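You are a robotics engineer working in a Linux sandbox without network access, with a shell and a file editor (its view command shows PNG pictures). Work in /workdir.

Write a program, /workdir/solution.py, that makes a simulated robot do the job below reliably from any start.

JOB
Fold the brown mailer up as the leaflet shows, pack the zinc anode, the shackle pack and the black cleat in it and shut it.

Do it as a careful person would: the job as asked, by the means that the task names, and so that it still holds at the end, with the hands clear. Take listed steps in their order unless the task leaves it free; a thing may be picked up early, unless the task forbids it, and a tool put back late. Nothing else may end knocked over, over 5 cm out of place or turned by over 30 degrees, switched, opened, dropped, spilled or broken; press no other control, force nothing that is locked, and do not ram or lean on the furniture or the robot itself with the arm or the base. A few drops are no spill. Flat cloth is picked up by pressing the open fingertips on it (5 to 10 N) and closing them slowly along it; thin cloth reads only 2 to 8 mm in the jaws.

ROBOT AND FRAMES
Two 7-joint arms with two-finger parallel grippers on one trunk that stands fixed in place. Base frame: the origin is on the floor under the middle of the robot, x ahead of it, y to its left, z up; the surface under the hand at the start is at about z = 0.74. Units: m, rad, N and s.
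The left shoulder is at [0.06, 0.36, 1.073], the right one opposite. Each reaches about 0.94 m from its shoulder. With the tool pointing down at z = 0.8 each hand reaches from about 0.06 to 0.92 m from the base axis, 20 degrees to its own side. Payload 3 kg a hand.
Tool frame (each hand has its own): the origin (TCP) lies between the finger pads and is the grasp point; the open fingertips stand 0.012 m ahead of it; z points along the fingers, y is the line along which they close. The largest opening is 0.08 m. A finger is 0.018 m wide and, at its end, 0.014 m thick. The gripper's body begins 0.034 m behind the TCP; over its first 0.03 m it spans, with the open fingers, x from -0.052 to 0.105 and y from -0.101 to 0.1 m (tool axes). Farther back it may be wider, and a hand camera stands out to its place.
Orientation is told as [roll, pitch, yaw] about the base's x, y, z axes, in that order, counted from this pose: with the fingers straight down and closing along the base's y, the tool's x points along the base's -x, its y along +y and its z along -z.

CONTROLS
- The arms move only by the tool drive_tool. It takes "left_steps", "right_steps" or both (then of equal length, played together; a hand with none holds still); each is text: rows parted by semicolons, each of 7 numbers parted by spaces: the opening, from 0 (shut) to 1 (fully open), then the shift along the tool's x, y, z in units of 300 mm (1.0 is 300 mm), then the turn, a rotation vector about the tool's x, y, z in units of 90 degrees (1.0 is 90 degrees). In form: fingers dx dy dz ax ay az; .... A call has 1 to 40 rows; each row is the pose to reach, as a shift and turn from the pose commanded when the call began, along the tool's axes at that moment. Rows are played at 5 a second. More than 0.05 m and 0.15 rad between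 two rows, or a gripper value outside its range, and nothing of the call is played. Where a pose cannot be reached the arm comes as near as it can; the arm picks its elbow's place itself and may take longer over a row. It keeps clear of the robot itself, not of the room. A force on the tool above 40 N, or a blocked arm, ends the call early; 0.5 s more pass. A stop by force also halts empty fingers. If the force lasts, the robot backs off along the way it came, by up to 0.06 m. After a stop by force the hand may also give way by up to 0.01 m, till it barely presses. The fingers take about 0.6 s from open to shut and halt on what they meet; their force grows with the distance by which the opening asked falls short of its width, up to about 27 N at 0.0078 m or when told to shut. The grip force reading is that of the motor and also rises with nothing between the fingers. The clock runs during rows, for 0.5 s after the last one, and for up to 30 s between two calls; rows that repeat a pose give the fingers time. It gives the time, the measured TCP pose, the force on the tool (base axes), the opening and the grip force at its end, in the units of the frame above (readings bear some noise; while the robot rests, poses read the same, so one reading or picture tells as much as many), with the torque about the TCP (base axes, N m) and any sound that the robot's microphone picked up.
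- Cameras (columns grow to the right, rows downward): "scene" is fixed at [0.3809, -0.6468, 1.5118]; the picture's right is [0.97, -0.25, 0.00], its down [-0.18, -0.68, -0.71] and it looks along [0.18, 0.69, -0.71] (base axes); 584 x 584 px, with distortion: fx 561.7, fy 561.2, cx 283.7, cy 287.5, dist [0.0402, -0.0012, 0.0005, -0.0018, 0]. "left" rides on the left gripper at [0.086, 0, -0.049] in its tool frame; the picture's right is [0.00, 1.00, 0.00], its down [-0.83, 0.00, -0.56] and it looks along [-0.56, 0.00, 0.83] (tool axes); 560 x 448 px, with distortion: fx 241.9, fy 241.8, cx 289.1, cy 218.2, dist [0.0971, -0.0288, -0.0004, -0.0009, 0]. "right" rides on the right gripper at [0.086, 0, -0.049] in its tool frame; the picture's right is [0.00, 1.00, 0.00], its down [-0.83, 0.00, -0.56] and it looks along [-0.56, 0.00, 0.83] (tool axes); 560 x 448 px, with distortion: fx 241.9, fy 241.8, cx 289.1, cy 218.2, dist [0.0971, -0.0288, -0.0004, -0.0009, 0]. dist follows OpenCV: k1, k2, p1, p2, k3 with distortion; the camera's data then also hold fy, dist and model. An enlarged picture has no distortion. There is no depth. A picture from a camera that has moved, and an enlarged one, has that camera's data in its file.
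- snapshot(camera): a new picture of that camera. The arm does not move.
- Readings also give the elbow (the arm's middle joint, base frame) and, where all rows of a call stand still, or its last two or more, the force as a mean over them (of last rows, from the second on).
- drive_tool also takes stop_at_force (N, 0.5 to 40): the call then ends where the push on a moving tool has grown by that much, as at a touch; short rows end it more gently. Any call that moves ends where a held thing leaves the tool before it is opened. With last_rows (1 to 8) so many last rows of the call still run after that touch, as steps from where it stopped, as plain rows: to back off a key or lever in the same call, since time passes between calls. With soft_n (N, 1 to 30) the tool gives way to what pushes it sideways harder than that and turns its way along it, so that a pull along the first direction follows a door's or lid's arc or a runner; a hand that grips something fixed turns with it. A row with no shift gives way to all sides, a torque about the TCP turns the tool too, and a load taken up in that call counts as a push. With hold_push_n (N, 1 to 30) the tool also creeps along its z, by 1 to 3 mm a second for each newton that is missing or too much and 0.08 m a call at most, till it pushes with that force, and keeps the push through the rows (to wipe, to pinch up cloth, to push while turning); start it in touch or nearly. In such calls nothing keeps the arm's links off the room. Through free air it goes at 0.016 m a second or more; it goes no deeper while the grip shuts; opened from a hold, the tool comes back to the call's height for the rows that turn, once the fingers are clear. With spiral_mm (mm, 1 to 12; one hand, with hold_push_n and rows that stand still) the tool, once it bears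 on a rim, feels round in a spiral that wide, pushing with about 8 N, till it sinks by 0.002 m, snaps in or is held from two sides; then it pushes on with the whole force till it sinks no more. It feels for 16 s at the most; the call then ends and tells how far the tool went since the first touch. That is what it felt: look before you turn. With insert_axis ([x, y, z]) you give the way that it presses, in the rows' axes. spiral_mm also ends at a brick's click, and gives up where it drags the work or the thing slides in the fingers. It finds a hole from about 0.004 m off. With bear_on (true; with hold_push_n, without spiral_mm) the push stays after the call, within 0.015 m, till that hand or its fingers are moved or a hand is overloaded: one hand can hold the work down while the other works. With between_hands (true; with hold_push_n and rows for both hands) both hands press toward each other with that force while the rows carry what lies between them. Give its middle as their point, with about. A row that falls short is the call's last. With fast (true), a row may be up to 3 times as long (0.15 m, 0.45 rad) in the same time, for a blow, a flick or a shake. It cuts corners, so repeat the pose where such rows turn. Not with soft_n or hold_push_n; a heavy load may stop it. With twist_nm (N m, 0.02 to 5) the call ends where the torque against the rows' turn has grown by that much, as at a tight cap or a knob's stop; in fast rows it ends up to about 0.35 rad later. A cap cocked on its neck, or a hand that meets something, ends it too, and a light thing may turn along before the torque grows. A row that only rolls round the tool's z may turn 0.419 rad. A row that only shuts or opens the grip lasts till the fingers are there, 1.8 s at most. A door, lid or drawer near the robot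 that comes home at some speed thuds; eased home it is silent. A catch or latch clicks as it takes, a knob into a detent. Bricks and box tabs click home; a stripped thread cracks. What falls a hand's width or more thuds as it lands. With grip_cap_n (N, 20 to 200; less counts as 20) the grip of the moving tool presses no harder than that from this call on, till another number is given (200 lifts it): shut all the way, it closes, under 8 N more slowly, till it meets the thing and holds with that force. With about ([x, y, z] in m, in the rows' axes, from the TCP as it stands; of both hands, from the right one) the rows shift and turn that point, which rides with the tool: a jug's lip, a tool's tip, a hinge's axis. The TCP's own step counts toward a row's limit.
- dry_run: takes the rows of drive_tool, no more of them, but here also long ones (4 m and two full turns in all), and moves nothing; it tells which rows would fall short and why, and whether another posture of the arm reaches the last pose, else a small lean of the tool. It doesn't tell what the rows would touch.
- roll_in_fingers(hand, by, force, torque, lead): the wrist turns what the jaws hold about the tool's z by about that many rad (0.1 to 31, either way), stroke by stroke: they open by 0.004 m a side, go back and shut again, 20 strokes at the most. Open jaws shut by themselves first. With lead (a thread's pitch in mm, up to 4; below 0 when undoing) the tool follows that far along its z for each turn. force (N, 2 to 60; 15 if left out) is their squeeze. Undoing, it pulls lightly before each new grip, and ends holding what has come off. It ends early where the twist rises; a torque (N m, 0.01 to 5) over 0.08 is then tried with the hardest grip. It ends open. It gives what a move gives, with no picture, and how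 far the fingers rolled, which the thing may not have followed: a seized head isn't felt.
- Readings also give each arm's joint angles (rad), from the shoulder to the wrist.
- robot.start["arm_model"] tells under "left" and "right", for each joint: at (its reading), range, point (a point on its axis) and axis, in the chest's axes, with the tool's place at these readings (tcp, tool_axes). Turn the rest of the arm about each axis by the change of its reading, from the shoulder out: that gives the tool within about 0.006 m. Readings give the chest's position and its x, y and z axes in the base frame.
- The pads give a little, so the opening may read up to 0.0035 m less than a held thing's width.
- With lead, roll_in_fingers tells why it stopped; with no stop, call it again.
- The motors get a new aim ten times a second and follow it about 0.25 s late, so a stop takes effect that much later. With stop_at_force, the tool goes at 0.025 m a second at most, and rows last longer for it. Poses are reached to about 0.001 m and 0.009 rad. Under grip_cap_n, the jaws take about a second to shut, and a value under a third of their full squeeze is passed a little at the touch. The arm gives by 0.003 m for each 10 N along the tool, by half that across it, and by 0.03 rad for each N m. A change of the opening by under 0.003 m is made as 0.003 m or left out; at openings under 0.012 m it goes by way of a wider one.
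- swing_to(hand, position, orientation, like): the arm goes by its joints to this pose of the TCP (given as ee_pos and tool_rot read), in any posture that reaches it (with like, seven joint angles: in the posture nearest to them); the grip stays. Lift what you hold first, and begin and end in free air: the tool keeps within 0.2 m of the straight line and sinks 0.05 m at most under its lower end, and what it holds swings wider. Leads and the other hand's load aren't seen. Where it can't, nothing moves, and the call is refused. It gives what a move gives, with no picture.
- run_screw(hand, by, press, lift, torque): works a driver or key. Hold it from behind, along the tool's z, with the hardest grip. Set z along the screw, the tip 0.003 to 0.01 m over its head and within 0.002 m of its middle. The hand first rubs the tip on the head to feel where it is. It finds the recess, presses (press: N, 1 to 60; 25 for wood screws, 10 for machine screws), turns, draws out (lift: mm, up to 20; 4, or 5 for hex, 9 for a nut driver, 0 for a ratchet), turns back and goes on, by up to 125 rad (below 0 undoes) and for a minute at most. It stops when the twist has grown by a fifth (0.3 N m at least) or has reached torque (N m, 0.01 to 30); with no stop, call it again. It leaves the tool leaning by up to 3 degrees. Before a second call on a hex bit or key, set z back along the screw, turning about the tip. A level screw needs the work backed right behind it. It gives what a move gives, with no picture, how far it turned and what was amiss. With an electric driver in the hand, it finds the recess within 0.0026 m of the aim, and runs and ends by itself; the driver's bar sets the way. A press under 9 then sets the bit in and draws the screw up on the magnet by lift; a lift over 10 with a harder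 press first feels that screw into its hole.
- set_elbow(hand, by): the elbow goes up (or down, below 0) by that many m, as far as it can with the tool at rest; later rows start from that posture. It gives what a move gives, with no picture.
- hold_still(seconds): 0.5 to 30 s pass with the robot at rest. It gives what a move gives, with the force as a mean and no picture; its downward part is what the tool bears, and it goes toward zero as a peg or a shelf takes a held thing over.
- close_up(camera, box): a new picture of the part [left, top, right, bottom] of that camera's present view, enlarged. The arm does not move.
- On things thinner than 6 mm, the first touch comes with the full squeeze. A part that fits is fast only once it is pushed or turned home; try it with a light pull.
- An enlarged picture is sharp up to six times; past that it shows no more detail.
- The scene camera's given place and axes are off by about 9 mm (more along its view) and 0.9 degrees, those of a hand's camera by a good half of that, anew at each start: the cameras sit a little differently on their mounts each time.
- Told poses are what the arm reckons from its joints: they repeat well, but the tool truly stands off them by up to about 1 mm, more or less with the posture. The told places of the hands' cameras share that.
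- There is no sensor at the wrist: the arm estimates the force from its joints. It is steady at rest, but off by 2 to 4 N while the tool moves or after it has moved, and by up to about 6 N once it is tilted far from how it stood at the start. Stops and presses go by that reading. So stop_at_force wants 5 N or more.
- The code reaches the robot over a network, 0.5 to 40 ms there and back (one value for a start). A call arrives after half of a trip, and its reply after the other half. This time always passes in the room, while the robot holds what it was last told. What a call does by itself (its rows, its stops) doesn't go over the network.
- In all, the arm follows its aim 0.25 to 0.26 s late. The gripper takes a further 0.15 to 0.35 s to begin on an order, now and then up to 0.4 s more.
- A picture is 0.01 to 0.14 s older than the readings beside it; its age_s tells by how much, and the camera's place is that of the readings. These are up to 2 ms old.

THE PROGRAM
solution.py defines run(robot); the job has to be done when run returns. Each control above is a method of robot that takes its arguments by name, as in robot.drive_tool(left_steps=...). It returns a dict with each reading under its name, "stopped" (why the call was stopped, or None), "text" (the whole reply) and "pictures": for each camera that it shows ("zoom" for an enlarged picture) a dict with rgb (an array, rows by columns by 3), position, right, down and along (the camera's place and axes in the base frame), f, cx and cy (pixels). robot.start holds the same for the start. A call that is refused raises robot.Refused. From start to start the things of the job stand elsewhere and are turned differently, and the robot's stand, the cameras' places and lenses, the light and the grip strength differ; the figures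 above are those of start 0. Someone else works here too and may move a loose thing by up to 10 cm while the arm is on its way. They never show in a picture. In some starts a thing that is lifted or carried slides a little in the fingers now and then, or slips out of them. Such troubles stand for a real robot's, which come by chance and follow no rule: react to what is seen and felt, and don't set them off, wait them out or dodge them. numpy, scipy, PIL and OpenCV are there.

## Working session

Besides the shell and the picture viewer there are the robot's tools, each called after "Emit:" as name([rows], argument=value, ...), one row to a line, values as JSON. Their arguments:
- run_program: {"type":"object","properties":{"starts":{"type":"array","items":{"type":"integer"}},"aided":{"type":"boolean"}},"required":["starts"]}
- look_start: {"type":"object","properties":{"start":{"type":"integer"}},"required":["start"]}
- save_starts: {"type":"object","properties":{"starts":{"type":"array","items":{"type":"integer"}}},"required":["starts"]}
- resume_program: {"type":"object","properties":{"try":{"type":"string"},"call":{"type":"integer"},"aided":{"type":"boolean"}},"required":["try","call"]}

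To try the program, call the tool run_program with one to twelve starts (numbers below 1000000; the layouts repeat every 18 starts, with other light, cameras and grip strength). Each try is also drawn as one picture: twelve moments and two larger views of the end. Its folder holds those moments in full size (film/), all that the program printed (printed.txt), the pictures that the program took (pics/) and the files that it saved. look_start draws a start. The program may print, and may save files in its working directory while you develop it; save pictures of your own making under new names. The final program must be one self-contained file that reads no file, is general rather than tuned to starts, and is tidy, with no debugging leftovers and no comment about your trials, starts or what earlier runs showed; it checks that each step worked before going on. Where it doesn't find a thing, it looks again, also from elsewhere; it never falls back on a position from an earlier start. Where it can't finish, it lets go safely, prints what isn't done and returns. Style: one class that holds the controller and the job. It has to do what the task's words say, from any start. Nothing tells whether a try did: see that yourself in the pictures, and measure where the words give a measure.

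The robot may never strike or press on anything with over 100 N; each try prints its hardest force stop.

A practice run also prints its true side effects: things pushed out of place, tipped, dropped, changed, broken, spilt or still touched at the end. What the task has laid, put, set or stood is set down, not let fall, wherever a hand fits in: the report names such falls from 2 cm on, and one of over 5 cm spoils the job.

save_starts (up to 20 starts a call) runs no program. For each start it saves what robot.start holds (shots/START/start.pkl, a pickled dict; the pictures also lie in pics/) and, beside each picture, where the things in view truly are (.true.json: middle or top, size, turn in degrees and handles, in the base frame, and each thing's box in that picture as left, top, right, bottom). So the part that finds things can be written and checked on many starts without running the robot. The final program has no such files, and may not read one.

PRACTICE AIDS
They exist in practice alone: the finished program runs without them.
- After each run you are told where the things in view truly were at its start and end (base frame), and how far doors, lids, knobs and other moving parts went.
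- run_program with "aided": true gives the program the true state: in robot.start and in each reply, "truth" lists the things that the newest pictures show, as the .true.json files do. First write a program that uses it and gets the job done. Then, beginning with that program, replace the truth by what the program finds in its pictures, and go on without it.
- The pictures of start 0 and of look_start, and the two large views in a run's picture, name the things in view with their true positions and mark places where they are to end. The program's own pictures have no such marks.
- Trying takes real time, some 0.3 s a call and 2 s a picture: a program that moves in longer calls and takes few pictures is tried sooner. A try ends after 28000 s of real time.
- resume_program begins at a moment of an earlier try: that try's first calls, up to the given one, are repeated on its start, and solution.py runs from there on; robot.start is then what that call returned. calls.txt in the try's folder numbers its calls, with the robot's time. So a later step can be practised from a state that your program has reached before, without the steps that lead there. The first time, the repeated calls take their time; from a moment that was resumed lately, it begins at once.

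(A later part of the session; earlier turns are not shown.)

```bash
cd /workdir && cat src/a_motion.py
```

```text
import itertools
import re
from collections import namedtuple
from contextlib import suppress

import cv2
import numpy as np
from scipy.optimize import least_squares
from scipy.spatial.transform import Rotation

LEFT, RIGHT = -1, 1
NAME = {LEFT: "left", RIGHT: "right"}
DOWN = np.diag([-1.0, 1.0, -1.0])
TIP = 0.012
CARD = 0.0028
STAND = 0.17
WORK = 0.54
FINGER = np.array([(x * (0.0075 if z == TIP else 0.009), y, z) for z in np.r_[TIP, np.arange(0.010, -0.034, -0.002)] for x in (-1, 1)
                   for y in (0, np.interp(z, [-0.021, -0.005, 0.010, TIP], [0.025, 0.0135, 0.0135, 0.012]))])
OUTLINE = np.array([(s * u, v) for s in (-1, 1) for u, v in ((0.09, -0.1165), (0.14, -0.1), (0.2255, -0.049), (0.2255, 0.049), (0.135, 0.197), (0.07, 0.275))])

HAND = np.array([(0, -0.103), (0, 0.103), (0.112, 0), (-0.052, 0)])

# Each item's length and width, its width in the jaws, and its place (u) in the mailer.
Item = namedtuple("Item", "length width held u")
ITEMS = {"zinc anode": Item(0.072, 0.034, 0.033, -0.009), "shackle pack": Item(0.075, 0.04, 0.039, 0.034),
         "black cleat": Item(0.08, 0.022, 0.013, -0.043)}


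def border(*lines, sides=(-1, 1), spacing=0.008):
    """Points and outward normals [u, v, nu, nv] along anticlockwise lines, and along their mirror images."""
    rows = []
    for line in map(np.array, lines):
        for start, leg in zip(line, np.diff(line, axis=0)):
            length = np.hypot(*leg)
            count = max(1, round(length / spacing))
            rows += [(*(start + leg * (i + 0.5) / count), leg[1] / length, -leg[0] / length) for i in range(count)]
    return np.concatenate([np.array(rows) * [side, 1, side, 1] for side in sides])


# What a thing looks like from above: its outline, the outline's height, the weights of log red, green and blue that
# make it stand out by about 1, the range of its log blue less log red, how far inside and outside to sample, and its holes.
Shape = namedtuple("Shape", "edges height tint blueness inside outside holes", defaults=[()])
FLAP = [[(0.165, -0.0517), (0.22, -0.0492)], [(0.2235, -0.012), (0.2235, 0.012)], [(0.226, -0.036), (0.226, -0.021)],
        [(0.226, 0.021), (0.226, 0.036)], [(0.22, 0.0492), (0.165, 0.0517)]]
WALLS_AND_LID = [[(0.016, -0.1169), (0.088, -0.1169)], [(0.115, -0.1127), (0.1398, -0.0985), (0.1398, -0.065)], [(0.1398, 0.065), (0.1398, 0.097)],
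                 [(0.116, 0.135), (0.1356, 0.162), (0.1356, 0.1955), (0.09, 0.2115)], [(0.078, 0.23), (0.078, 0.254)], [(0.056, 0.277), (0, 0.277)]]
BLANK = Shape(border(*FLAP, *WALLS_AND_LID), 0.002, (2.5, 0, -2.5), (-9, 9), 0.009, 0.009)
FLAPS = BLANK._replace(edges=border(*FLAP, spacing=0.004))
RIGHT_FLAP = BLANK._replace(edges=border(*FLAP, sides=[RIGHT], spacing=0.003))
WALL_TOPS = [[(0.016, -0.0535), (0.085, -0.0535)], [(0.095, -0.048), (0.095, 0.035)]]
RIM = BLANK._replace(edges=border(*WALL_TOPS, spacing=0.004), height=0.065)
LEFT_RIM = RIM._replace(edges=RIM.edges[RIM.edges[:, 2] < 0.5])
LEAFLET = Shape(border([(0, 0.205), (0, -0.205)], sides=[1]), 0, (2, 0, 0), (-0.3, 0.3), 0.005, 0.012)
OVAL = [(0.034 * np.sin(turn), -0.0155 * np.cos(turn)) for turn in np.linspace(0, np.pi, 11)]
PACK = [(0, -0.02), (0.037, -0.02), (0.037, 0.02), (0, 0.02)]
BAR = [[(0.004, -0.0065), (0.039, -0.0065)], [(0.039, -0.005), (0.039, 0.005)], [(0.039, 0.0065), (0.004, 0.0065)]]
SHAPES = {"zinc anode": Shape(border(OVAL), 0.015, (0.5, 0, 3), (-0.25, 0.3), 0.0055, 0.009, [(-0.014, 0), (0.014, 0)]),
          "shackle pack": Shape(border(PACK), 0.016, (-1.7, 2.2, 2.2), (-0.2, 9), 0.0045, 0.011),
          "black cleat": Shape(border(*BAR, spacing=0.004), 0.017, (1.5, -1, -4), (-0.25, 0.25), 0.0045, 0.012)}


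class Failure(Exception):
    """A step did not work."""


class Bump(Failure):
    """A move was stopped or fell short."""


def spin(degrees):
    return Rotation.from_euler("z", degrees, degrees=True).as_matrix()


def attitude(pose):
    """The tool's axes for a pose [x, y, z, yaw, pitch, roll, opening], in m and degrees."""
    return Rotation.from_euler("ZYX", pose[3:6], degrees=True).as_matrix() @ DOWN


def swung(pose, point, axis, degrees):
    """The pose after a turn about an axis through a point."""
    turn = Rotation.from_rotvec(np.multiply(axis, degrees), degrees=True).as_matrix()
    angles = Rotation.from_matrix(turn @ attitude(pose) @ DOWN).as_euler("ZYX", degrees=True)
    return np.r_[point + turn @ (pose[:3] - point), pose[3] + wrap(angles[0] - pose[3]), angles[1:], pose[6]]


def wrap(degrees):
    return (degrees + 180.0) % 360.0 - 180.0


class MailerJob:
    def __init__(self, robot):
        self.robot = robot
        self.reading = robot.start
        self.pose = {}
        for side in NAME:
            self.pose[side] = np.array([0, 0, 0, 0, 0, 0, min(1.0, self.gap(side) / 0.08)])
            self.sync(side)
        self.table = 0.74
        self.edge = None
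        self.centre = None
        self.yaw = None
        self.mount = {side: np.zeros(6) for side in NAME}
        self.mat = None
        self.leaflet = None
        self.lane = None
        self.places = {}
        self.shape = BLANK
        self.standing = False
        self.seen = None, None
        self.parked = set()
        self.held = None
        self.contents = None
        self.clicks = 0
        self.ang = {}

    # Motion

    def read(self, side, key):
        return np.array(self.reading[f"{NAME[side]}_{key}"], float)

    def gap(self, side):
        return float(self.read(side, "finger_gap"))

    def sync(self, side):
        """Take the measured pose as the commanded one."""
        pose = self.pose[side]
        angles = np.degrees(self.read(side, "tool_rot"))[::-1]
        angles[0] = pose[3] + wrap(angles[0] - pose[3])
        self.pose[side] = np.r_[self.read(side, "ee_pos"), angles, pose[6]]

    def call(self, control, **arguments):
        try:
            reply = getattr(self.robot, control)(**arguments)
        except self.robot.Refused as refusal:
            raise Bump(str(refusal)) from refusal
        self.reading = {**self.reading, **reply}
        self.clicks += sum(line.count("click") for line in reply["text"].splitlines() if line.startswith("heard"))
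        return reply

    def wait(self, seconds):
        self.call("hold_still", seconds=seconds)

    def rows(self, side, poses):
        start, axes = self.pose[side], attitude(self.pose[side])
        return ";".join(" ".join(f"{value:.6f}" for value in (
            pose[6], *(axes.T @ (pose[:3] - start[:3]) / 0.3),
            *(Rotation.from_matrix(axes.T @ attitude(pose)).as_rotvec() / (np.pi / 2)))) for pose in poses)

    def move(self, paths, step=0.045, **options):
        """Play a list of poses for each hand in paths; step is the longest row, in m."""
        paths = {side: np.atleast_2d(path) for side, path in paths.items()}
        rows = {side: [self.pose[side]] for side in paths}
        for k in range(max(map(len, paths.values()))):
            legs = {side: path[min(k, len(path) - 1)] - rows[side][-1] for side, path in paths.items()}
            count = int(max(max(np.linalg.norm(leg[:3]) / step, np.abs(leg[3:6]).sum() / 8) for leg in legs.values()) + 0.999) or 1
            for side, leg in legs.items():
                first = rows[side][-1]
                rows[side] += [first + leg * (i + 1) / count for i in range(count)]
        total = len(next(iter(rows.values()))) - 1
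        size = int(np.ceil(total / np.ceil(total / 20 if self.turns_far(rows) else total / 40)))
        done = 0
        while done < total:
            part = {side: np.clip(rows[side][done + 1:done + 1 + size], [-9] * 3 + [-999] * 3 + [0], [9] * 3 + [999] * 3 + [1]) for side in rows}
            self.call("drive_tool", **{f"{NAME[side]}_steps": self.rows(side, part[side]) for side in part}, **options)
            reason = self.reading["stopped"] or ""
            played = int(re.search(r"row (\d+)", reason).group(1)) if "left the tool" in reason else min(size, total - done)
            done += played
            for side in part:
                self.pose[side] = part[side][played - 1]
            if reason or "out of reach" in self.reading["text"]:
                for side in NAME:
                    self.sync(side)
                if "as much as was asked" in reason:
                    return True
                if "left the tool" not in reason:
                    raise Bump(reason or "a pose is out of reach")
                if any(f"{NAME[side]} hand" in reason and self.pose[side][6] == 0 and self.gap(side) < 0.0008 for side in NAME):
                    raise Failure("something slipped out of the jaws")
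                return self.move({side: rows[side][done:] for side in rows}, step, **options)
        return False

    @staticmethod
    def turns_far(rows):
        return any(np.ptp(np.array(path)[:, 3:6], axis=0).sum() > 160 for path in rows.values())

    def go(self, side, *poses, step=0.045, **options):
        return self.move({side: poses}, step, **options)

    def shifted(self, side, shift=(0, 0, 0), opening=None):
        pose = self.pose[side].copy()
        pose[:3] += shift
        if opening is not None:
            pose[6] = opening
        return pose

    @staticmethod
    def backed(pose, distance):
        return pose - np.r_[attitude(pose)[:, 2] * distance, 0, 0, 0, 0]

    def grip(self, side, opening):
        self.go(side, self.shifted(side, opening=opening))

    def pinch(self, side, panel):
        self.grip(side, 0)
        if not 0.0008 < self.gap(side) < 0.006:
            raise Failure(f"the {panel} was missed")

    @staticmethod
    def aim(point, yaw, pitch=0.0, roll=0.0, opening=0.0, tool=(0, 0, TIP)):
        """The pose that puts the tool's point `tool` on `point`."""
        pose = np.r_[point, yaw, pitch, roll, opening]
        pose[:3] -= attitude(pose) @ tool
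        return pose

    def overreach(self, pose):
        """How far an upright hand sticks out over the leaflet's foot."""
        x, y = (HAND @ attitude(pose)[:2, :2].T + pose[:2] - self.leaflet[:2]).T
        return np.max(x + np.tan(np.radians(self.leaflet[2])) * y, where=np.abs(y) < 0.27, initial=-1)

    def reaches(self, side, pose):
        """Whether an upright hand gets to this pose and keeps off the leaflet."""
        bearing = np.degrees(np.arctan2(pose[1] + side * 0.36, pose[0] - 0.06))
        return (0.3 < np.hypot(pose[0] - 0.06, pose[1] + side * 0.36) < 0.785 and self.overreach(pose) < 0
                and -105 < side * (pose[3] - bearing) < 190)

    def rest(self, side):
        return np.array([0.44, -side * 0.33, self.table + 0.3, side * 60, 0, 0, 0])

    def retire(self, *sides, lift=0.08):
        """Rise by lift and go aside."""
        paths = {}
        for side in sides:
            up = self.shifted(side, (0, 0, lift))
            home = self.rest(side)
            home[3] = side * np.clip(side * up[3], 0, 180)
            paths[side] = [up, self.aside(side, up), home]
        self.move(paths)

    def aside(self, side, pose):
        """The pose on the way between `pose` and the hand's resting place."""
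        way = pose + [0, -side * 0.1, 0.07, 0, 0, 0, 0]
        way[0] = max(way[0], 0.42)
        way[4:6] *= 0.3
        return way

    def reset(self, side, yaw):
        """At the resting place, turn the hand toward this yaw and bring the elbow back up."""
        pose = self.rest(side)
        pose[3], pose[6] = side * np.clip(side * yaw, -100, 195), self.pose[side][6]
        self.call("swing_to", hand=NAME[side], position=pose[:3].tolist(), orientation=[0, 0, np.radians(wrap(pose[3]))],
                  like=[0.08, -0.48, 0, 2.64, 0, 0.98, 0.08 - np.radians(side * pose[3])])
        self.pose[side] = pose

    def approach(self, poses, lift=0.08):
        """Come from the resting places to `lift` above these poses."""
        paths = {}
        for side, pose in poses.items():
            self.reset(side, pose[3])
            above = pose + [0, 0, lift, 0, 0, 0, 0]
            paths[side] = [self.aside(side, above), above]
        self.move(paths)

    def press(self, side, pose, force):
        """Bear down on the card with this force; `pose` puts the fingertips about on it."""
        for attempt in range(4):
            try:
                self.go(side, pose + [0, 0, 0.004, 0, 0, 0, 0], step=0.015)
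                unloaded = self.read(side, "force")[2]
                for depth in np.arange(0.002, 0.013, 0.0015):
                    self.go(side, pose - [0, 0, depth, 0, 0, 0, 0], step=0.002)
                    if self.read(side, "force")[2] - unloaded > force:
                        self.note("press %.4f" % depth)
                        return
                break
            except Bump:
                self.go(side, self.shifted(side, (0, 0, 0.01)))
                self.sync(side)
        raise Failure("the card could not be held down")

    # The mailer's frame: u to its right, v from its front wall to its lid, w up from the bench

    def point(self, u, v, w):
        return np.r_[self.centre, self.table] + spin(self.yaw) @ [u, v, w]

    def at(self, side, u, v, w, yaw, pitch=0.0, roll=0.0, opening=0.0, tool=(0, 0, TIP)):
        """A pose at the mailer, whose front faces the robot; given for the right hand, mirrored for the left."""
        return self.aim(self.point(side * u, v, w), side * yaw + wrap(self.yaw + 90), pitch, side * roll, opening,
                        np.array(tool) * [1, side, 1])

    def direction(self, side, u, v, w):
        return spin(self.yaw) @ [side * u, v, w]

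    @staticmethod
    def against(pose, point, normal, upward, gap=0.0, fingers=(-1, 1)):
        """Shift a pose along a panel's normal till the fingers touch the panel, whose edge runs through point."""
        corners = np.concatenate([(FINGER + [0, pose[6] * 0.04, 0]) * [1, sign, 1] for sign in fingers])
        corners = corners @ attitude(pose).T + pose[:3] - point
        height = corners @ upward
        depth = (corners @ normal)[height <= max(0.0, height.min())].min()
        return pose + np.r_[normal * (CARD / 2 + gap - depth), 0, 0, 0, 0]
```

```bash
cd /workdir && cat src/a_vision.py
```

```text
    # Seeing

    def eye(self, side, place, height, yaw):
        """The pose that puts the hand's camera this high above a place."""
        return self.aim(np.r_[place, self.table + height], yaw, 20, 0, self.pose[side][6], (0.086, 0, -0.049))

    def look(self, side, *poses):
        self.go(side, *poses, poses[-1], poses[-1])
        picture = self.call("snapshot", camera=NAME[side])["pictures"][NAME[side]]
        return dict(picture, side=side, log=np.log(cv2.GaussianBlur(picture["rgb"].astype(np.float32), (0, 0), 0.7) + 10))

    def project(self, view, points, mount=None):
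        """The pixels of these points, and which of them are in the picture and clear of the fingers."""
        mount = (mount or self.mount)[view["side"]]
        local = (points - np.array(view["position"])) @ np.array([view["right"], view["down"], view["along"]]).T
        local += np.cross(mount[:3], local) + mount[3:]
        x, y = np.moveaxis(local[..., :2] / np.maximum(local[..., 2:], 0.01), -1, 0)
        k1, k2, p1, p2, k3 = view["dist"]
        r = np.minimum(x * x + y * y, 2.5)
        scale = 1 + r * (k1 + r * (k2 + r * k3))
        column = view["cx"] + view["f"] * (x * scale + 2 * p1 * x * y + p2 * (r + 2 * x * x))
        row = view["cy"] + view["fy"] * (y * scale + 2 * p2 * x * y + p1 * (r + 2 * y * y))
        return np.stack([column, row], -1), (column > 1) & (column < view["rgb"].shape[1] - 2) & (row > 1) & (y < 0.24)

    def sample(self, view, tint, points):
        """A weighted sum of the log colours at a grid of points; NaN where they are not seen."""
        pixels, seen = self.project(view, points)
        values = cv2.remap(view["log"] @ np.float32(tint), pixels.astype(np.float32), None, cv2.INTER_LINEAR)
        return np.where(seen, values, np.float32(np.nan))

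    def grid(self, xs, ys, height):
        return np.stack(np.broadcast_arrays(xs[:, None], ys[None, :], self.table + height), -1)

    def search(self, view, shape, middle, reach, yaws):
        """The best score (1 at most) and place [x, y, yaw] of a shape within reach [dx, dy] of middle."""
        cell = shape.inside * 0.65
        pairs = [(edge[:2] - shape.inside * edge[2:], edge[:2] + shape.outside * edge[2:]) for edge in shape.edges[::1 + len(shape.edges) // 64]]
        pairs += [(np.add(hole, (0, aside)), hole) for hole in shape.holes for aside in (-0.008, 0.008)] * 4
        pad, (nx, ny) = int(np.linalg.norm(pairs, axis=2).max() / cell) + 2, (np.array(reach) / cell).astype(int)
        xs, ys = (centre + cell * np.arange(-n - pad, n + pad + 1) for centre, n in zip(middle, (nx, ny)))
        top, blueness = (self.sample(view, tint, self.grid(xs, ys, shape.height)) for tint in (shape.tint, (-1, 0, 1)))
        own = np.where(np.clip(blueness, *shape.blueness) == blueness, top, np.float32(np.nan))
        best = 0.0, np.r_[middle, 0]
        for yaw in yaws:
            score = 0
            for pair in pad + np.rint(np.array(pairs) @ spin(yaw)[:2, :2].T / cell).astype(int):
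                inner, outer = (values[i:i + 2 * nx + 1, j:j + 2 * ny + 1] for values, (i, j) in zip((own, top), pair))
                score += cv2.patchNaNs(np.tanh(inner - outer), 0)
            i, j = np.unravel_index(score.argmax(), score.shape)
            best = max(best, (score[i, j] / len(pairs), np.array([xs[pad + i], ys[pad + j], yaw])), key=lambda found: found[0])
        return best

    def outline(self, shape, place):
        """The points and normals of a shape that lies at place [x, y, yaw]."""
        turn = spin(place[2])[:, :2].T
        return shape.edges[:, :2] @ turn + [*place[:2], self.table + shape.height], shape.edges[:, 2:] @ turn

    def offsets(self, view, shape, place, reach):
        """How far outward each point of the outline really is; NaN where no edge shows."""
        points, normals = self.outline(shape, place)
        steps = np.arange(-reach - 0.002, reach + 0.00201, 0.00025)
        profiles = self.sample(view, shape.tint, points[:, None] + steps[:, None] * normals[:, None])
        drops = cv2.blur(np.nan_to_num(profiles[:, :-16] - profiles[:, 16:]), (5, 1))
        clear = (drops.max(axis=1) > 0.35) & ~np.isnan(profiles).any(axis=1)
        return np.where(clear, steps[8:-8][drops.argmax(axis=1)], np.nan)

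    def fit(self, views, shape, place, reaches, calibrate=False):
        """Draw the outline onto the edges in the views; with calibrate, also correct the cameras' mounts.
        Gives the share of the outline that lies on an edge in the best view, and the place."""
        def unpack(values):
            return values[:3] * [1, 1, 200], dict(zip(NAME, values[3:].reshape(2, 6))) if calibrate else self.mount

        def misfit(values):
            place, mount = unpack(values)
            points = self.outline(shape, place)[0]
            return np.concatenate([((self.project(view, points[clear], mount)[0] - pixels) * across).sum(axis=1)
                                   for view, clear, pixels, across in marks] + [values[3:] * 100])

        values = np.r_[np.divide(place, [1, 1, 200]), np.ravel(list(self.mount.values())) if calibrate else []]
        for reach in reaches:
            marks, (points, normals) = [], self.outline(shape, place)
            for view in views:
                offsets = self.offsets(view, shape, place, reach)
                clear = ~np.isnan(offsets)
                edge = (points + offsets[:, None] * normals)[clear]
                pixels = self.project(view, edge)[0]
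                along = self.project(view, edge + np.cross([0, 0, 0.001], normals[clear]))[0] - pixels
                marks.append((view, clear, pixels, along[:, ::-1] * [1, -1] / np.linalg.norm(along, axis=1, keepdims=True)))
            if sum(mark[1].sum() for mark in marks) < 8:
                return 0.0, place
            values = least_squares(misfit, values, loss="soft_l1", f_scale=0.4, x_scale=0.001).x
            place, self.mount = unpack(values)
        return max(np.mean(np.abs(self.offsets(view, shape, place, 0.004)) < 0.002) for view in views), place

    def tour(self):
        """Pictures of the whole work place, from three sides with each hand."""
        views = []
        for side in (RIGHT, LEFT):
            self.reset(side, 0)
            for x, y, yaw in ((0.47, 0.14, 0), (0.58, -0.02, 90), (0.71, 0.14, 180)):
                views.append(self.look(side, self.eye(side, (x, 0.04 - side * y), 0.41, side * yaw)))
            self.retire(side, lift=0)
        return views

    def boundary(self, views, xs, ys, axis):
        """Where the blue mat begins, going along xs (axis 0) or ys (axis 1)."""
        points = self.grid(xs, ys, 0)
        points[(np.abs((points - self.point(0, 0.08, 0)) @ spin(self.yaw)) < [0.235, 0.205, 1]).all(axis=-1)] = np.nan
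        blue = np.moveaxis([self.sample(view, (-1, 0, 1), points) for view in views], axis + 1, 0)
        rise = np.nan_to_num(np.tanh((blue[6:] - blue[:-6]) / 0.3)).sum(axis=(1, 2))
        return (xs, ys)[axis][3 + np.convolve(rise, np.ones(5), "same").argmax()]

    def best(self, views, *search):
        return max((self.search(view, *search) for view in views), key=lambda found: found[0])

    def spot(self, name, views):
        """Search the bench for an item."""
        score, place = self.best(views, SHAPES[name], (self.edge + 0.26, np.mean(self.mat)), (0.25, np.ptp(self.mat) / 2 + 0.1), range(0, 180, 10))
        self.note("spot %s %.2f %s" % (name, score, place))
        if score < 0.65:
            raise Failure(f"the {name} was not found")
        self.places[name] = place

    def survey(self):
        """Find the blank, correct the cameras' mounts on it, and find the bench's edge, the mat and the items."""
        self.move({side: self.rest(side) for side in NAME})
        views = self.tour()
        place = self.best(views, BLANK, (0.58, 0.04), (0.26, 0.3), range(-180, 180, 5))[1]
        share, place = self.fit(views, BLANK, place, (0.018, 0.008, 0.004, 0.003), calibrate=True)
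        if share < 0.5:
            raise Failure("the blank was not found")
        self.centre, self.yaw = place[:2], wrap(place[2])
        self.edge = self.boundary(views, np.arange(0.24, 0.55, 0.001), np.arange(-0.35, 0.45, 0.004), 0)
        xs = self.edge + np.arange(0.02, 0.38, 0.004)
        self.mat = [self.boundary(views, xs, -side * np.arange(0.62, 0.15, -0.002), 1) for side in (RIGHT, LEFT)]
        self.lane = np.clip(np.mean(self.mat), -0.02, 0.05)
        score, self.leaflet = self.best(views, LEAFLET, (self.edge + 0.48, np.mean(self.mat)), (0.09, 0.2), range(-20, 21, 2))
        if score < 0.5:
            raise Failure("the leaflet was not found")
        self.note("survey %.2f edge %.4f mat %s mounts %s %s" % (share, self.edge, np.round(self.mat, 3), *(1e3 * m for m in self.mount.values())))
        for name in ITEMS:
            self.spot(name, views)

    def locate(self):
        """Find the mailer again, with both hands out of the way before and after. Gives the picture."""
        if self.seen[0] == self.reading["time_s"]:
            return self.seen[1]
        for aside, height in ((0, 0.38), (0, 0.39), (0.08, 0.43), (-0.08, 0.43), (0, 0.38)):
            over = np.minimum(self.point(aside, 0.07 if self.shape is BLANK else -0.03, 0)[:2], (0.6, 0.1))
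            view = self.look(RIGHT, self.eye(RIGHT, over, height, (self.yaw + 135) % 180 - 45))
            place = self.search(view, self.shape, self.centre, (0.13, 0.13), self.yaw + np.arange(-48, 49, 4))[1]
            share, place = self.fit([view], self.shape, place, (0.008, 0.004, 0.003))
            if share < 0.6:
                self.note("not located %.2f" % share)
                continue
            moved = np.linalg.norm(place[:2] - self.centre)
            self.centre, self.yaw = place[:2], wrap(place[2])
            self.note("located %.2f" % share)
            if moved < 0.04:
                self.go(RIGHT, self.rest(RIGHT))
                self.seen = self.reading["time_s"], view
                return view
        raise Failure("the mailer was not found")

    def patch(self, us, vs, w):
        """A grid of points of the mailer's frame."""
        return np.array([[self.point(u, v, w) for u in us] for v in vs])

    def card_share(self, view, us, vs, w):
        """The share of these points of the mailer's frame at which the view shows brown card."""
        brownness = self.sample(view, (1, 0, -1), self.patch(us, vs, w))
        self.note("card %s" % brownness.ravel().round(2))
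        return np.mean(brownness > 0.27)
```

```bash
cd /workdir && cat src/b_fold.py
```

```text
    # Sliding and turning the mailer

    def edge_place(self):
        """Where the base's middle belongs for the front wall to overhang the bench."""
        return np.array([self.edge + 0.066, self.lane])

    def route(self, goal, turn, outline):
        """The places (centre, yaw) through a turn that ends at goal; they keep near the robot, far from the leaflet."""
        places = []
        for angle in np.linspace(0, turn, int(abs(turn) / 5) + 2):
            axes = spin(self.yaw + angle)
            centre = np.array([max(STAND + 0.04, self.edge - 0.08) - (outline @ axes[0, :2]).min(), goal[1] - axes[1, 1] * 0.05])
            share = np.clip(abs(turn - angle) / 40, 0, 1)
            places.append((share * centre + (1 - share) * goal, self.yaw + angle))
        return places

    def hooks(self, centre, yaw, corner, flips, play, height):
        """Each hand with one fingertip on a side flap and the other just lower, in the corner between flap and ear."""
        poses = {}
        for side in NAME:
            su, sv = -side * np.array(corner)
            hook = sv * (-1) ** flips[side]
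            point = np.r_[centre, self.table + CARD + height] + spin(yaw) @ [su * (0.149 + play), sv * (0.025 + play), 0]
            poses[side] = self.aim(point, yaw + 180 * flips[side], 0, -hook * 2.1, 0.03 / 0.08, (0, -hook * 0.015, TIP))
        return poses

    def plan_stroke(self, goal, turn):
        """The longest part of a turn that the hands can make from two opposite corners."""
        way = [(self.centre, self.yaw), *self.route(goal, turn, OUTLINE)]
        options = []
        for corner in ((1, 1), (1, -1), (-1, 1), (-1, -1)):
            for left, right in itertools.product(range(-3, 3), range(-2, 4)):
                flips, count, room = {LEFT: left, RIGHT: right}, 0, 1.0
                for place in way:
                    poses = self.hooks(*place, corner, flips, 0, 0)
                    spread = poses[LEFT][1] - poses[RIGHT][1]
                    if spread < -0.02 or not all(self.reaches(side, poses[side]) for side in NAME):
                        break
                    count, room = count + 1, min(room, spread)
                options.append((count + room, corner, flips, way[:count]))
        corner, flips, way = max(options, key=lambda option: option[0])[1:]
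        if len(way) < 2:
            raise Failure("the blank is out of reach")
        return corner, flips, way

    def square_up(self):
        """Slide the flat blank until its front wall faces the robot and overhangs the bench."""
        goal = self.edge_place()
        for attempt in range(8):
            self.locate()
            turn = wrap(-90 - self.yaw)
            if abs(turn) < 4 and abs(self.centre[0] - goal[0]) < 0.006 and abs(self.centre[1] - goal[1]) < 0.03:
                return
            corner, flips, way = self.plan_stroke(goal, turn)
            self.approach(self.hooks(*way[0], corner, flips, 0.005, 0.01), 0)
            tips = [self.hooks(*way[0], corner, flips, 0.005, height) for height in (0.002, -0.002)]
            try:
                self.move({side: [tip[side] for tip in tips] for side in NAME}, step=0.002)
                tips = [self.hooks(*place, corner, flips, 0.001, -0.002) for place in way]
                self.move({side: [tip[side] for tip in tips] for side in NAME}, step=0.014)
                self.centre, self.yaw = way[-1]
            except Bump:
                pass
            self.move({side: self.shifted(side, (0, 0, 0.012)) for side in NAME}, step=0.004)
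            self.retire(LEFT, RIGHT)
        raise Failure("the blank could not be brought to the bench's edge")

    def wall_grip(self, yaw, opening):
        return self.aim(self.point(0, -0.054, 0.038), yaw, opening=opening)

    def carry(self, side, turn, goal):
        """Slide and turn the mailer on the bench by its standing front wall, as far as the wrist goes with one grip."""
        options = [self.yaw + 180 * k for k in range(-3, 4)]
        options = [(np.clip(side * (yaw + turn), -62, 228) * side - yaw, yaw) for yaw in options if -66 <= side * yaw <= 232]
        part, yaw = max(options, key=lambda option: abs(option[0]) - 0.001 * abs(side * option[1] - 90))
        self.approach({side: self.wall_grip(yaw, 0.6)})
        self.go(side, self.wall_grip(yaw, 0.6), step=0.02)
        self.pinch(side, "front wall")
        path, first = [], self.yaw
        for centre, turned in self.route(goal, turn, OUTLINE[[2, 3, 8, 9] if self.standing else [2, 3, 4, 5, 8, 9, 10, 11]])[1:]:
            if abs(turned - first) < abs(part) + 0.1:
                self.centre, self.yaw = centre, turned
                path.append(self.wall_grip(yaw + turned - first, 0))
        self.go(side, *path, step=0.016)
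        self.grip(side, 0.6)
        self.note("carried")
        self.retire(side)

    def settle(self, side=RIGHT, yaw=-90, x=WORK):
        """Find the mailer and bring it to where the next step needs it."""
        goal = np.array([x, self.lane])
        for attempt in range(5):
            self.locate()
            turn = wrap(yaw - self.yaw)
            if abs(turn) < 5 and (np.abs(self.centre - goal) < (0.009, 0.02)).all():
                return
            self.carry(side, turn, goal)
        raise Failure("the mailer could not be slid into place")

    # Walls

    def raise_front_wall(self):
        def push(angle, radius=0.052):
            turn = np.radians(angle)
            return self.at(RIGHT, 0.05, -0.054 - radius * np.cos(turn) - 0.0015 * np.sin(turn),
                           CARD / 2 + radius * np.sin(turn) - 0.0015 * np.cos(turn),
                           np.interp(angle, [0, 120], [180, 170]), np.interp(angle, [-15, 0, 60], [23, 33, 48]), tool=(0.008, 0, TIP))

        self.approach({RIGHT: push(-16, 0.075)}, 0.06)
        self.go(RIGHT, push(-16, 0.075), push(-21, 0.059), step=0.012)
        hold = self.at(LEFT, 0.035, 0.02, CARD, 0, 41, 0, 0.9, tool=(-0.007, 0, TIP))
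        self.approach({LEFT: hold}, 0.02)
        self.press(LEFT, hold, 15)
        self.note("under")
        for a in (25, 65, 105, 145):
            self.go(RIGHT, *[push(angle) for angle in np.linspace(a - 40, a, 9)], step=0.008)
            self.note("front %d" % a)
            self.ang["Fw"] = a
        self.wait(14)
        self.note("held")
        self.ang["Fw"] = 80
        self.go(RIGHT, *[push(angle) for angle in range(125, 60, -10)], push(65, 0.07), step=0.02)
        self.note("front done")
        self.go(LEFT, self.shifted(LEFT, (0, 0, 0.015)), step=0.005)
        self.retire(LEFT)
        self.retire(RIGHT, lift=0.03)

    def raise_back_wall(self):
        hold = self.aim(self.point(0.19, 0, CARD), self.yaw - 180, -15, 0, 0.8, (0.007, 0, TIP))
        self.approach({LEFT: hold}, 0.02)
        self.press(LEFT, hold, 15)

        def push(angle, radius):
            turn = np.radians(angle)
            point = self.point(-0.04, 0.054 + radius * np.cos(turn) + 0.0015 * np.sin(turn),
                               CARD / 2 + radius * np.sin(turn) - 0.0015 * np.cos(turn))
            return self.aim(point, self.yaw + 115, np.interp(angle, [-5, 0, 90], [23, 33, 50]), tool=(0.008, 0, TIP))

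        self.approach({RIGHT: push(-5.3, 0.236)}, 0.06)
        self.go(RIGHT, push(-5.3, 0.236), push(-5.8, 0.215), step=0.012)
        self.note("under")
        reach = lambda angle: np.interp(angle, [-5, 0, 100, 135], [0.215, 0.208, 0.208, 0.12])
        for a in (22, 52, 82, 112, 142):
            self.go(RIGHT, *[push(angle, reach(angle)) for angle in np.linspace(max(a - 30, -3), a, 9)], step=0.015)
            self.note("back %d" % a)
            self.ang["Bw"] = a
        self.wait(12)
        self.note("held")
        self.ang["Bw"] = 80
        self.go(RIGHT, *[push(angle, reach(angle)) for angle in range(125, 50, -10)], push(50, 0.25), step=0.03)
        self.note("back done")
        self.retire(RIGHT)
        self.go(LEFT, self.shifted(LEFT, (0, 0, 0.015)), step=0.005)
        self.retire(LEFT)

    # Ears and sides: one hand holds the front wall while the other works

    def wall_hold(self, side, opening=0.0, back=0.0):
        return self.at(side, 0.054, -0.054, 0.045, 90, -40, 0, opening, (0, 0, TIP + back))

    def hold_wall(self, side):
        self.approach({side: self.wall_hold(side, 0.55, 0.04)}, 0.03)
        self.go(side, self.wall_hold(side, 0.55, 0.04), self.wall_hold(side, 0.55), step=0.015)
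        self.pinch(side, "front wall")

    def let_go_wall(self, side):
        self.grip(side, 0.55)
        self.go(side, self.wall_hold(side, 0.55, 0.04), step=0.015)
        self.retire(side)

    def ear_contact(self, side, end, hinge, angle, radius, height, gap, *hand, **fingers):
        """A hand against the outside of the front (end -1) or back (end 1) ear, whose hinge lies at v = hinge."""
        turn = np.radians(angle)
        u, v = 0.09 + radius * np.cos(turn), hinge - end * radius * np.sin(turn)
        return self.against(self.at(side, u, v, height, *hand), self.point(side * u, v, 0.052),
                            self.direction(side, np.sin(turn), end * np.cos(turn), 0), np.array([0, 0, 1.0]), gap, **fingers)

    def front_ear(self, side, angle, gap=0.0):
        return self.ear_contact(side, -1, -0.054, angle, np.interp(angle, [0, 90], [0.04, 0.036]), 0.035, gap, 0)

    def back_ear(self, side, angle, gap=0.0):
        """The open jaws straddle the ear and turn with it, which keeps the gripper clear of the lid's wing."""
        opening = np.interp(angle, [75, 120], [0.9, 0.6])
        hand = (np.interp(angle, [0, 15, 100], [90, 85, 5]), np.interp(angle, [60, 100], [-34, -25]),
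                np.interp(angle, [0, 15, 30, 60, 100], [-7, 1, 12, 19, 25]), opening, (0, -0.04 * opening, TIP))
        return self.ear_contact(side, 1, np.interp(angle, [30, 100], [0.055, 0.06]), angle, 0.04, 0.033, gap, *hand, fingers=(-side,))

    def fold_ears(self, side):
        start = self.back_ear(side, 0, 0.023)
        self.approach({side: self.backed(start, 0.04)}, 0.03)
        for name, push, start in (("Be", self.back_ear, start), ("Fe", self.front_ear, self.front_ear(side, 0, 0.007))):
            self.go(side, self.backed(start, 0.04))
            self.go(side, start, push(side, 0), step=0.01)
            self.note("behind")
            for a in (30, 60, 90, 120, 150):
                self.go(side, *[push(side, angle) for angle in np.linspace(a - 30, a, 5)], step=0.008)
                self.note("ear %d" % a)
            self.wait(4)
            self.go(side, *[push(side, angle) for angle in (130, 110, 90)], push(side, 85, 0.008), step=0.015)
            self.ang["LR"[side > 0] + name] = 85
            self.go(side, self.backed(self.pose[side], 0.055), *[self.backed(push(side, angle), 0.07) for angle in (60, 30, 0) if name == "Be"])
            self.note("ear done")

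    def lid_hold(self, side, angle, opening=0.0, back=0.0, press=0.0):
        """The jaws on the lid's upper corner, with the back wall standing at this angle."""
        pose = self.at(side, 0.078, 0.054, 0.142 - press, 90, -50, 0, opening, (0, 0, TIP + back))
        return swung(pose, self.point(0, 0.054, CARD / 2), self.direction(1, -1, 0, 0), 90 - angle)

    def hold_lid(self, side):
        """Change the grip from the front wall to the lid, and stand the back wall upright with it."""
        self.grip(side, 0.55)
        self.go(side, self.wall_hold(side, 0.55, 0.05), self.lid_hold(side, 76, 1, 0.07))
        self.go(side, self.lid_hold(side, 76, 1), step=0.02)
        self.note("at lid")
        self.pinch(side, "lid")
        self.note("lid gripped %.4f" % self.gap(side))
        self.go(side, *[self.lid_hold(side, angle, press=0.0035) for angle in (76, 80, 84, 87, 90)], step=0.008)
        self.ang["Bw"] = 90
        self.note("upright")

    def flap_push(self, side, angle, yaw=90, radius=None):
        """The shut fingers under a side flap; as it rises, they make way for the lid's wing."""
        turn, pitch = np.radians(angle), np.interp(angle, [4, 20, 45, 65], [-25, -38, -38, -25]) * (yaw / 90) ** 2
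        radius = radius or np.interp(angle, [4, 20, 65, 90], [0.124, 0.116, 0.114, 0.106])
        u, w = 0.0935 + radius * np.cos(turn), CARD / 2 + radius * np.sin(turn)
        v = np.interp(yaw, [0, 90], [-0.004, np.interp(angle, [4, 28, 45, 62], [-0.026, -0.006, -0.01, -0.033])])
        pose = self.at(side, u, v, w, yaw, pitch, tool=(-0.0075 * yaw / 90, 0, TIP))
        if angle < 70:
            return pose
        along = self.direction(side, np.cos(turn), 0, np.sin(turn))
        return self.against(pose, self.point(side * 0.0935, 0, 0) + 0.131 * along, self.direction(side, np.sin(turn), 0, -np.cos(turn)), along)

    def roll_push(self, side, angle, outer):
        """One finger against the inner wall, folded over by this angle; the other one at u = outer."""
        turn = np.radians(angle)
        along, normal = np.array([-np.sin(turn), 0, np.cos(turn)]), np.array([np.cos(turn), 0, np.sin(turn)])
        hinge = np.array([0.0935 - 0.007 * np.sin(turn / 2), 0, 0.0639 + 0.007 * np.cos(turn / 2)])
        u, _, w = hinge + 0.042 * along + CARD / 2 * normal
        pad = u + np.interp(angle, [75, 105], [0.0125, 0])
        opening = max(outer - pad, 0)
        return self.at(side, pad + opening / 2, np.interp(angle, [0, 60], [-0.004, -0.012]), w, 0, 0, 0, opening / 0.08)

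    def lift_flap(self, side):
        other = -side
        hold, crease = self.pose[other], self.point(0, 0.054, 0)
        self.go(other, *[swung(hold, crease, self.direction(1, -1, 0, 0), angle) for angle in (6, 12, 18, 24)], step=0.01)
        self.note("tilted")
        self.approach({side: self.flap_push(side, 2, radius=0.155)}, 0.05)
        self.go(side, self.flap_push(side, 3, radius=0.155), self.flap_push(side, 3.5), step=0.012)
        self.note("under")
        self.go(side, *[self.flap_push(side, angle) for angle in range(8, 41, 4)], step=0.01)
        self.note("flap 40")
        self.go(other, *[swung(hold, crease, self.direction(1, -1, 0, 0), angle) for angle in (18, 12, 6, 0)], step=0.01)
        self.note("level")

    def swing_flap(self, side, first, last):
        self.go(side, *[self.flap_push(side, angle) for angle in np.linspace(first, last, 10)], step=0.012)
        self.note("flap %d" % last)

    def roll_side(self, side):
        self.clicks = 0
        self.swing_flap(side, 40, 70)
        self.go(side, *[self.flap_push(side, np.interp(yaw, [55, 90], [90, 70]), yaw) for yaw in np.linspace(90, 0, 13)])
        self.note("turned")
        self.go(side, *[self.roll_push(side, angle, np.interp(angle, [105, 130], [0.108, 0.097])) for angle in range(0, 161, 5)], step=0.006)
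        self.note("rolled")

        self.seat(side)
        self.retire(side, lift=0.02)
        self.note("side done")

    def seat(self, side):
        """Close on the double wall just short of clamping it, and press it down till its two tabs click home."""
        def jaws(w, gap, u=0.0903):
            return self.at(side, u, -0.012, w, 0, opening=gap / 0.08)

        def note(tag):
            self.note("%s g%.4f z%.4f %.0fN" % (tag, self.gap(side), self.read(side, "ee_pos")[2] - 0.752, self.read(side, "gripper_force")))

        gap = 0.0101
        for attempt in range(9):
            try:
                self.go(side, jaws(0.028, 0.02, 0.087), step=0.002)
                note("eased")
                self.go(side, jaws(0.028, gap + 0.004, 0.0885))
                self.go(side, jaws(0.028, gap))
                note("closed")
                if self.gap(side) < 0.013:
                    self.go(side, jaws(0.024, gap), step=0.002)
                    note("lower")
                    self.go(side, jaws(0.018, gap), step=0.002)
                    note("pressed")
            except Bump:
                note("bump")
            if self.clicks >= 2:
                break
            gap += np.clip(0.0095 - self.gap(side), -0.001, 0.0005)
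        self.grip(side, 0.035 / 0.08)
        self.sync(side)
        self.go(side, jaws(0.08, 0.035), step=0.02)
        if self.clicks < 2:
            raise Failure("a side wall did not lock")

    def let_go_lid(self, side):
        self.go(side, self.lid_hold(side, 89, 0.4))
        self.go(side, self.lid_hold(side, 89, 0.4, 0.06), step=0.02)
        self.retire(side, lift=0.02)
```

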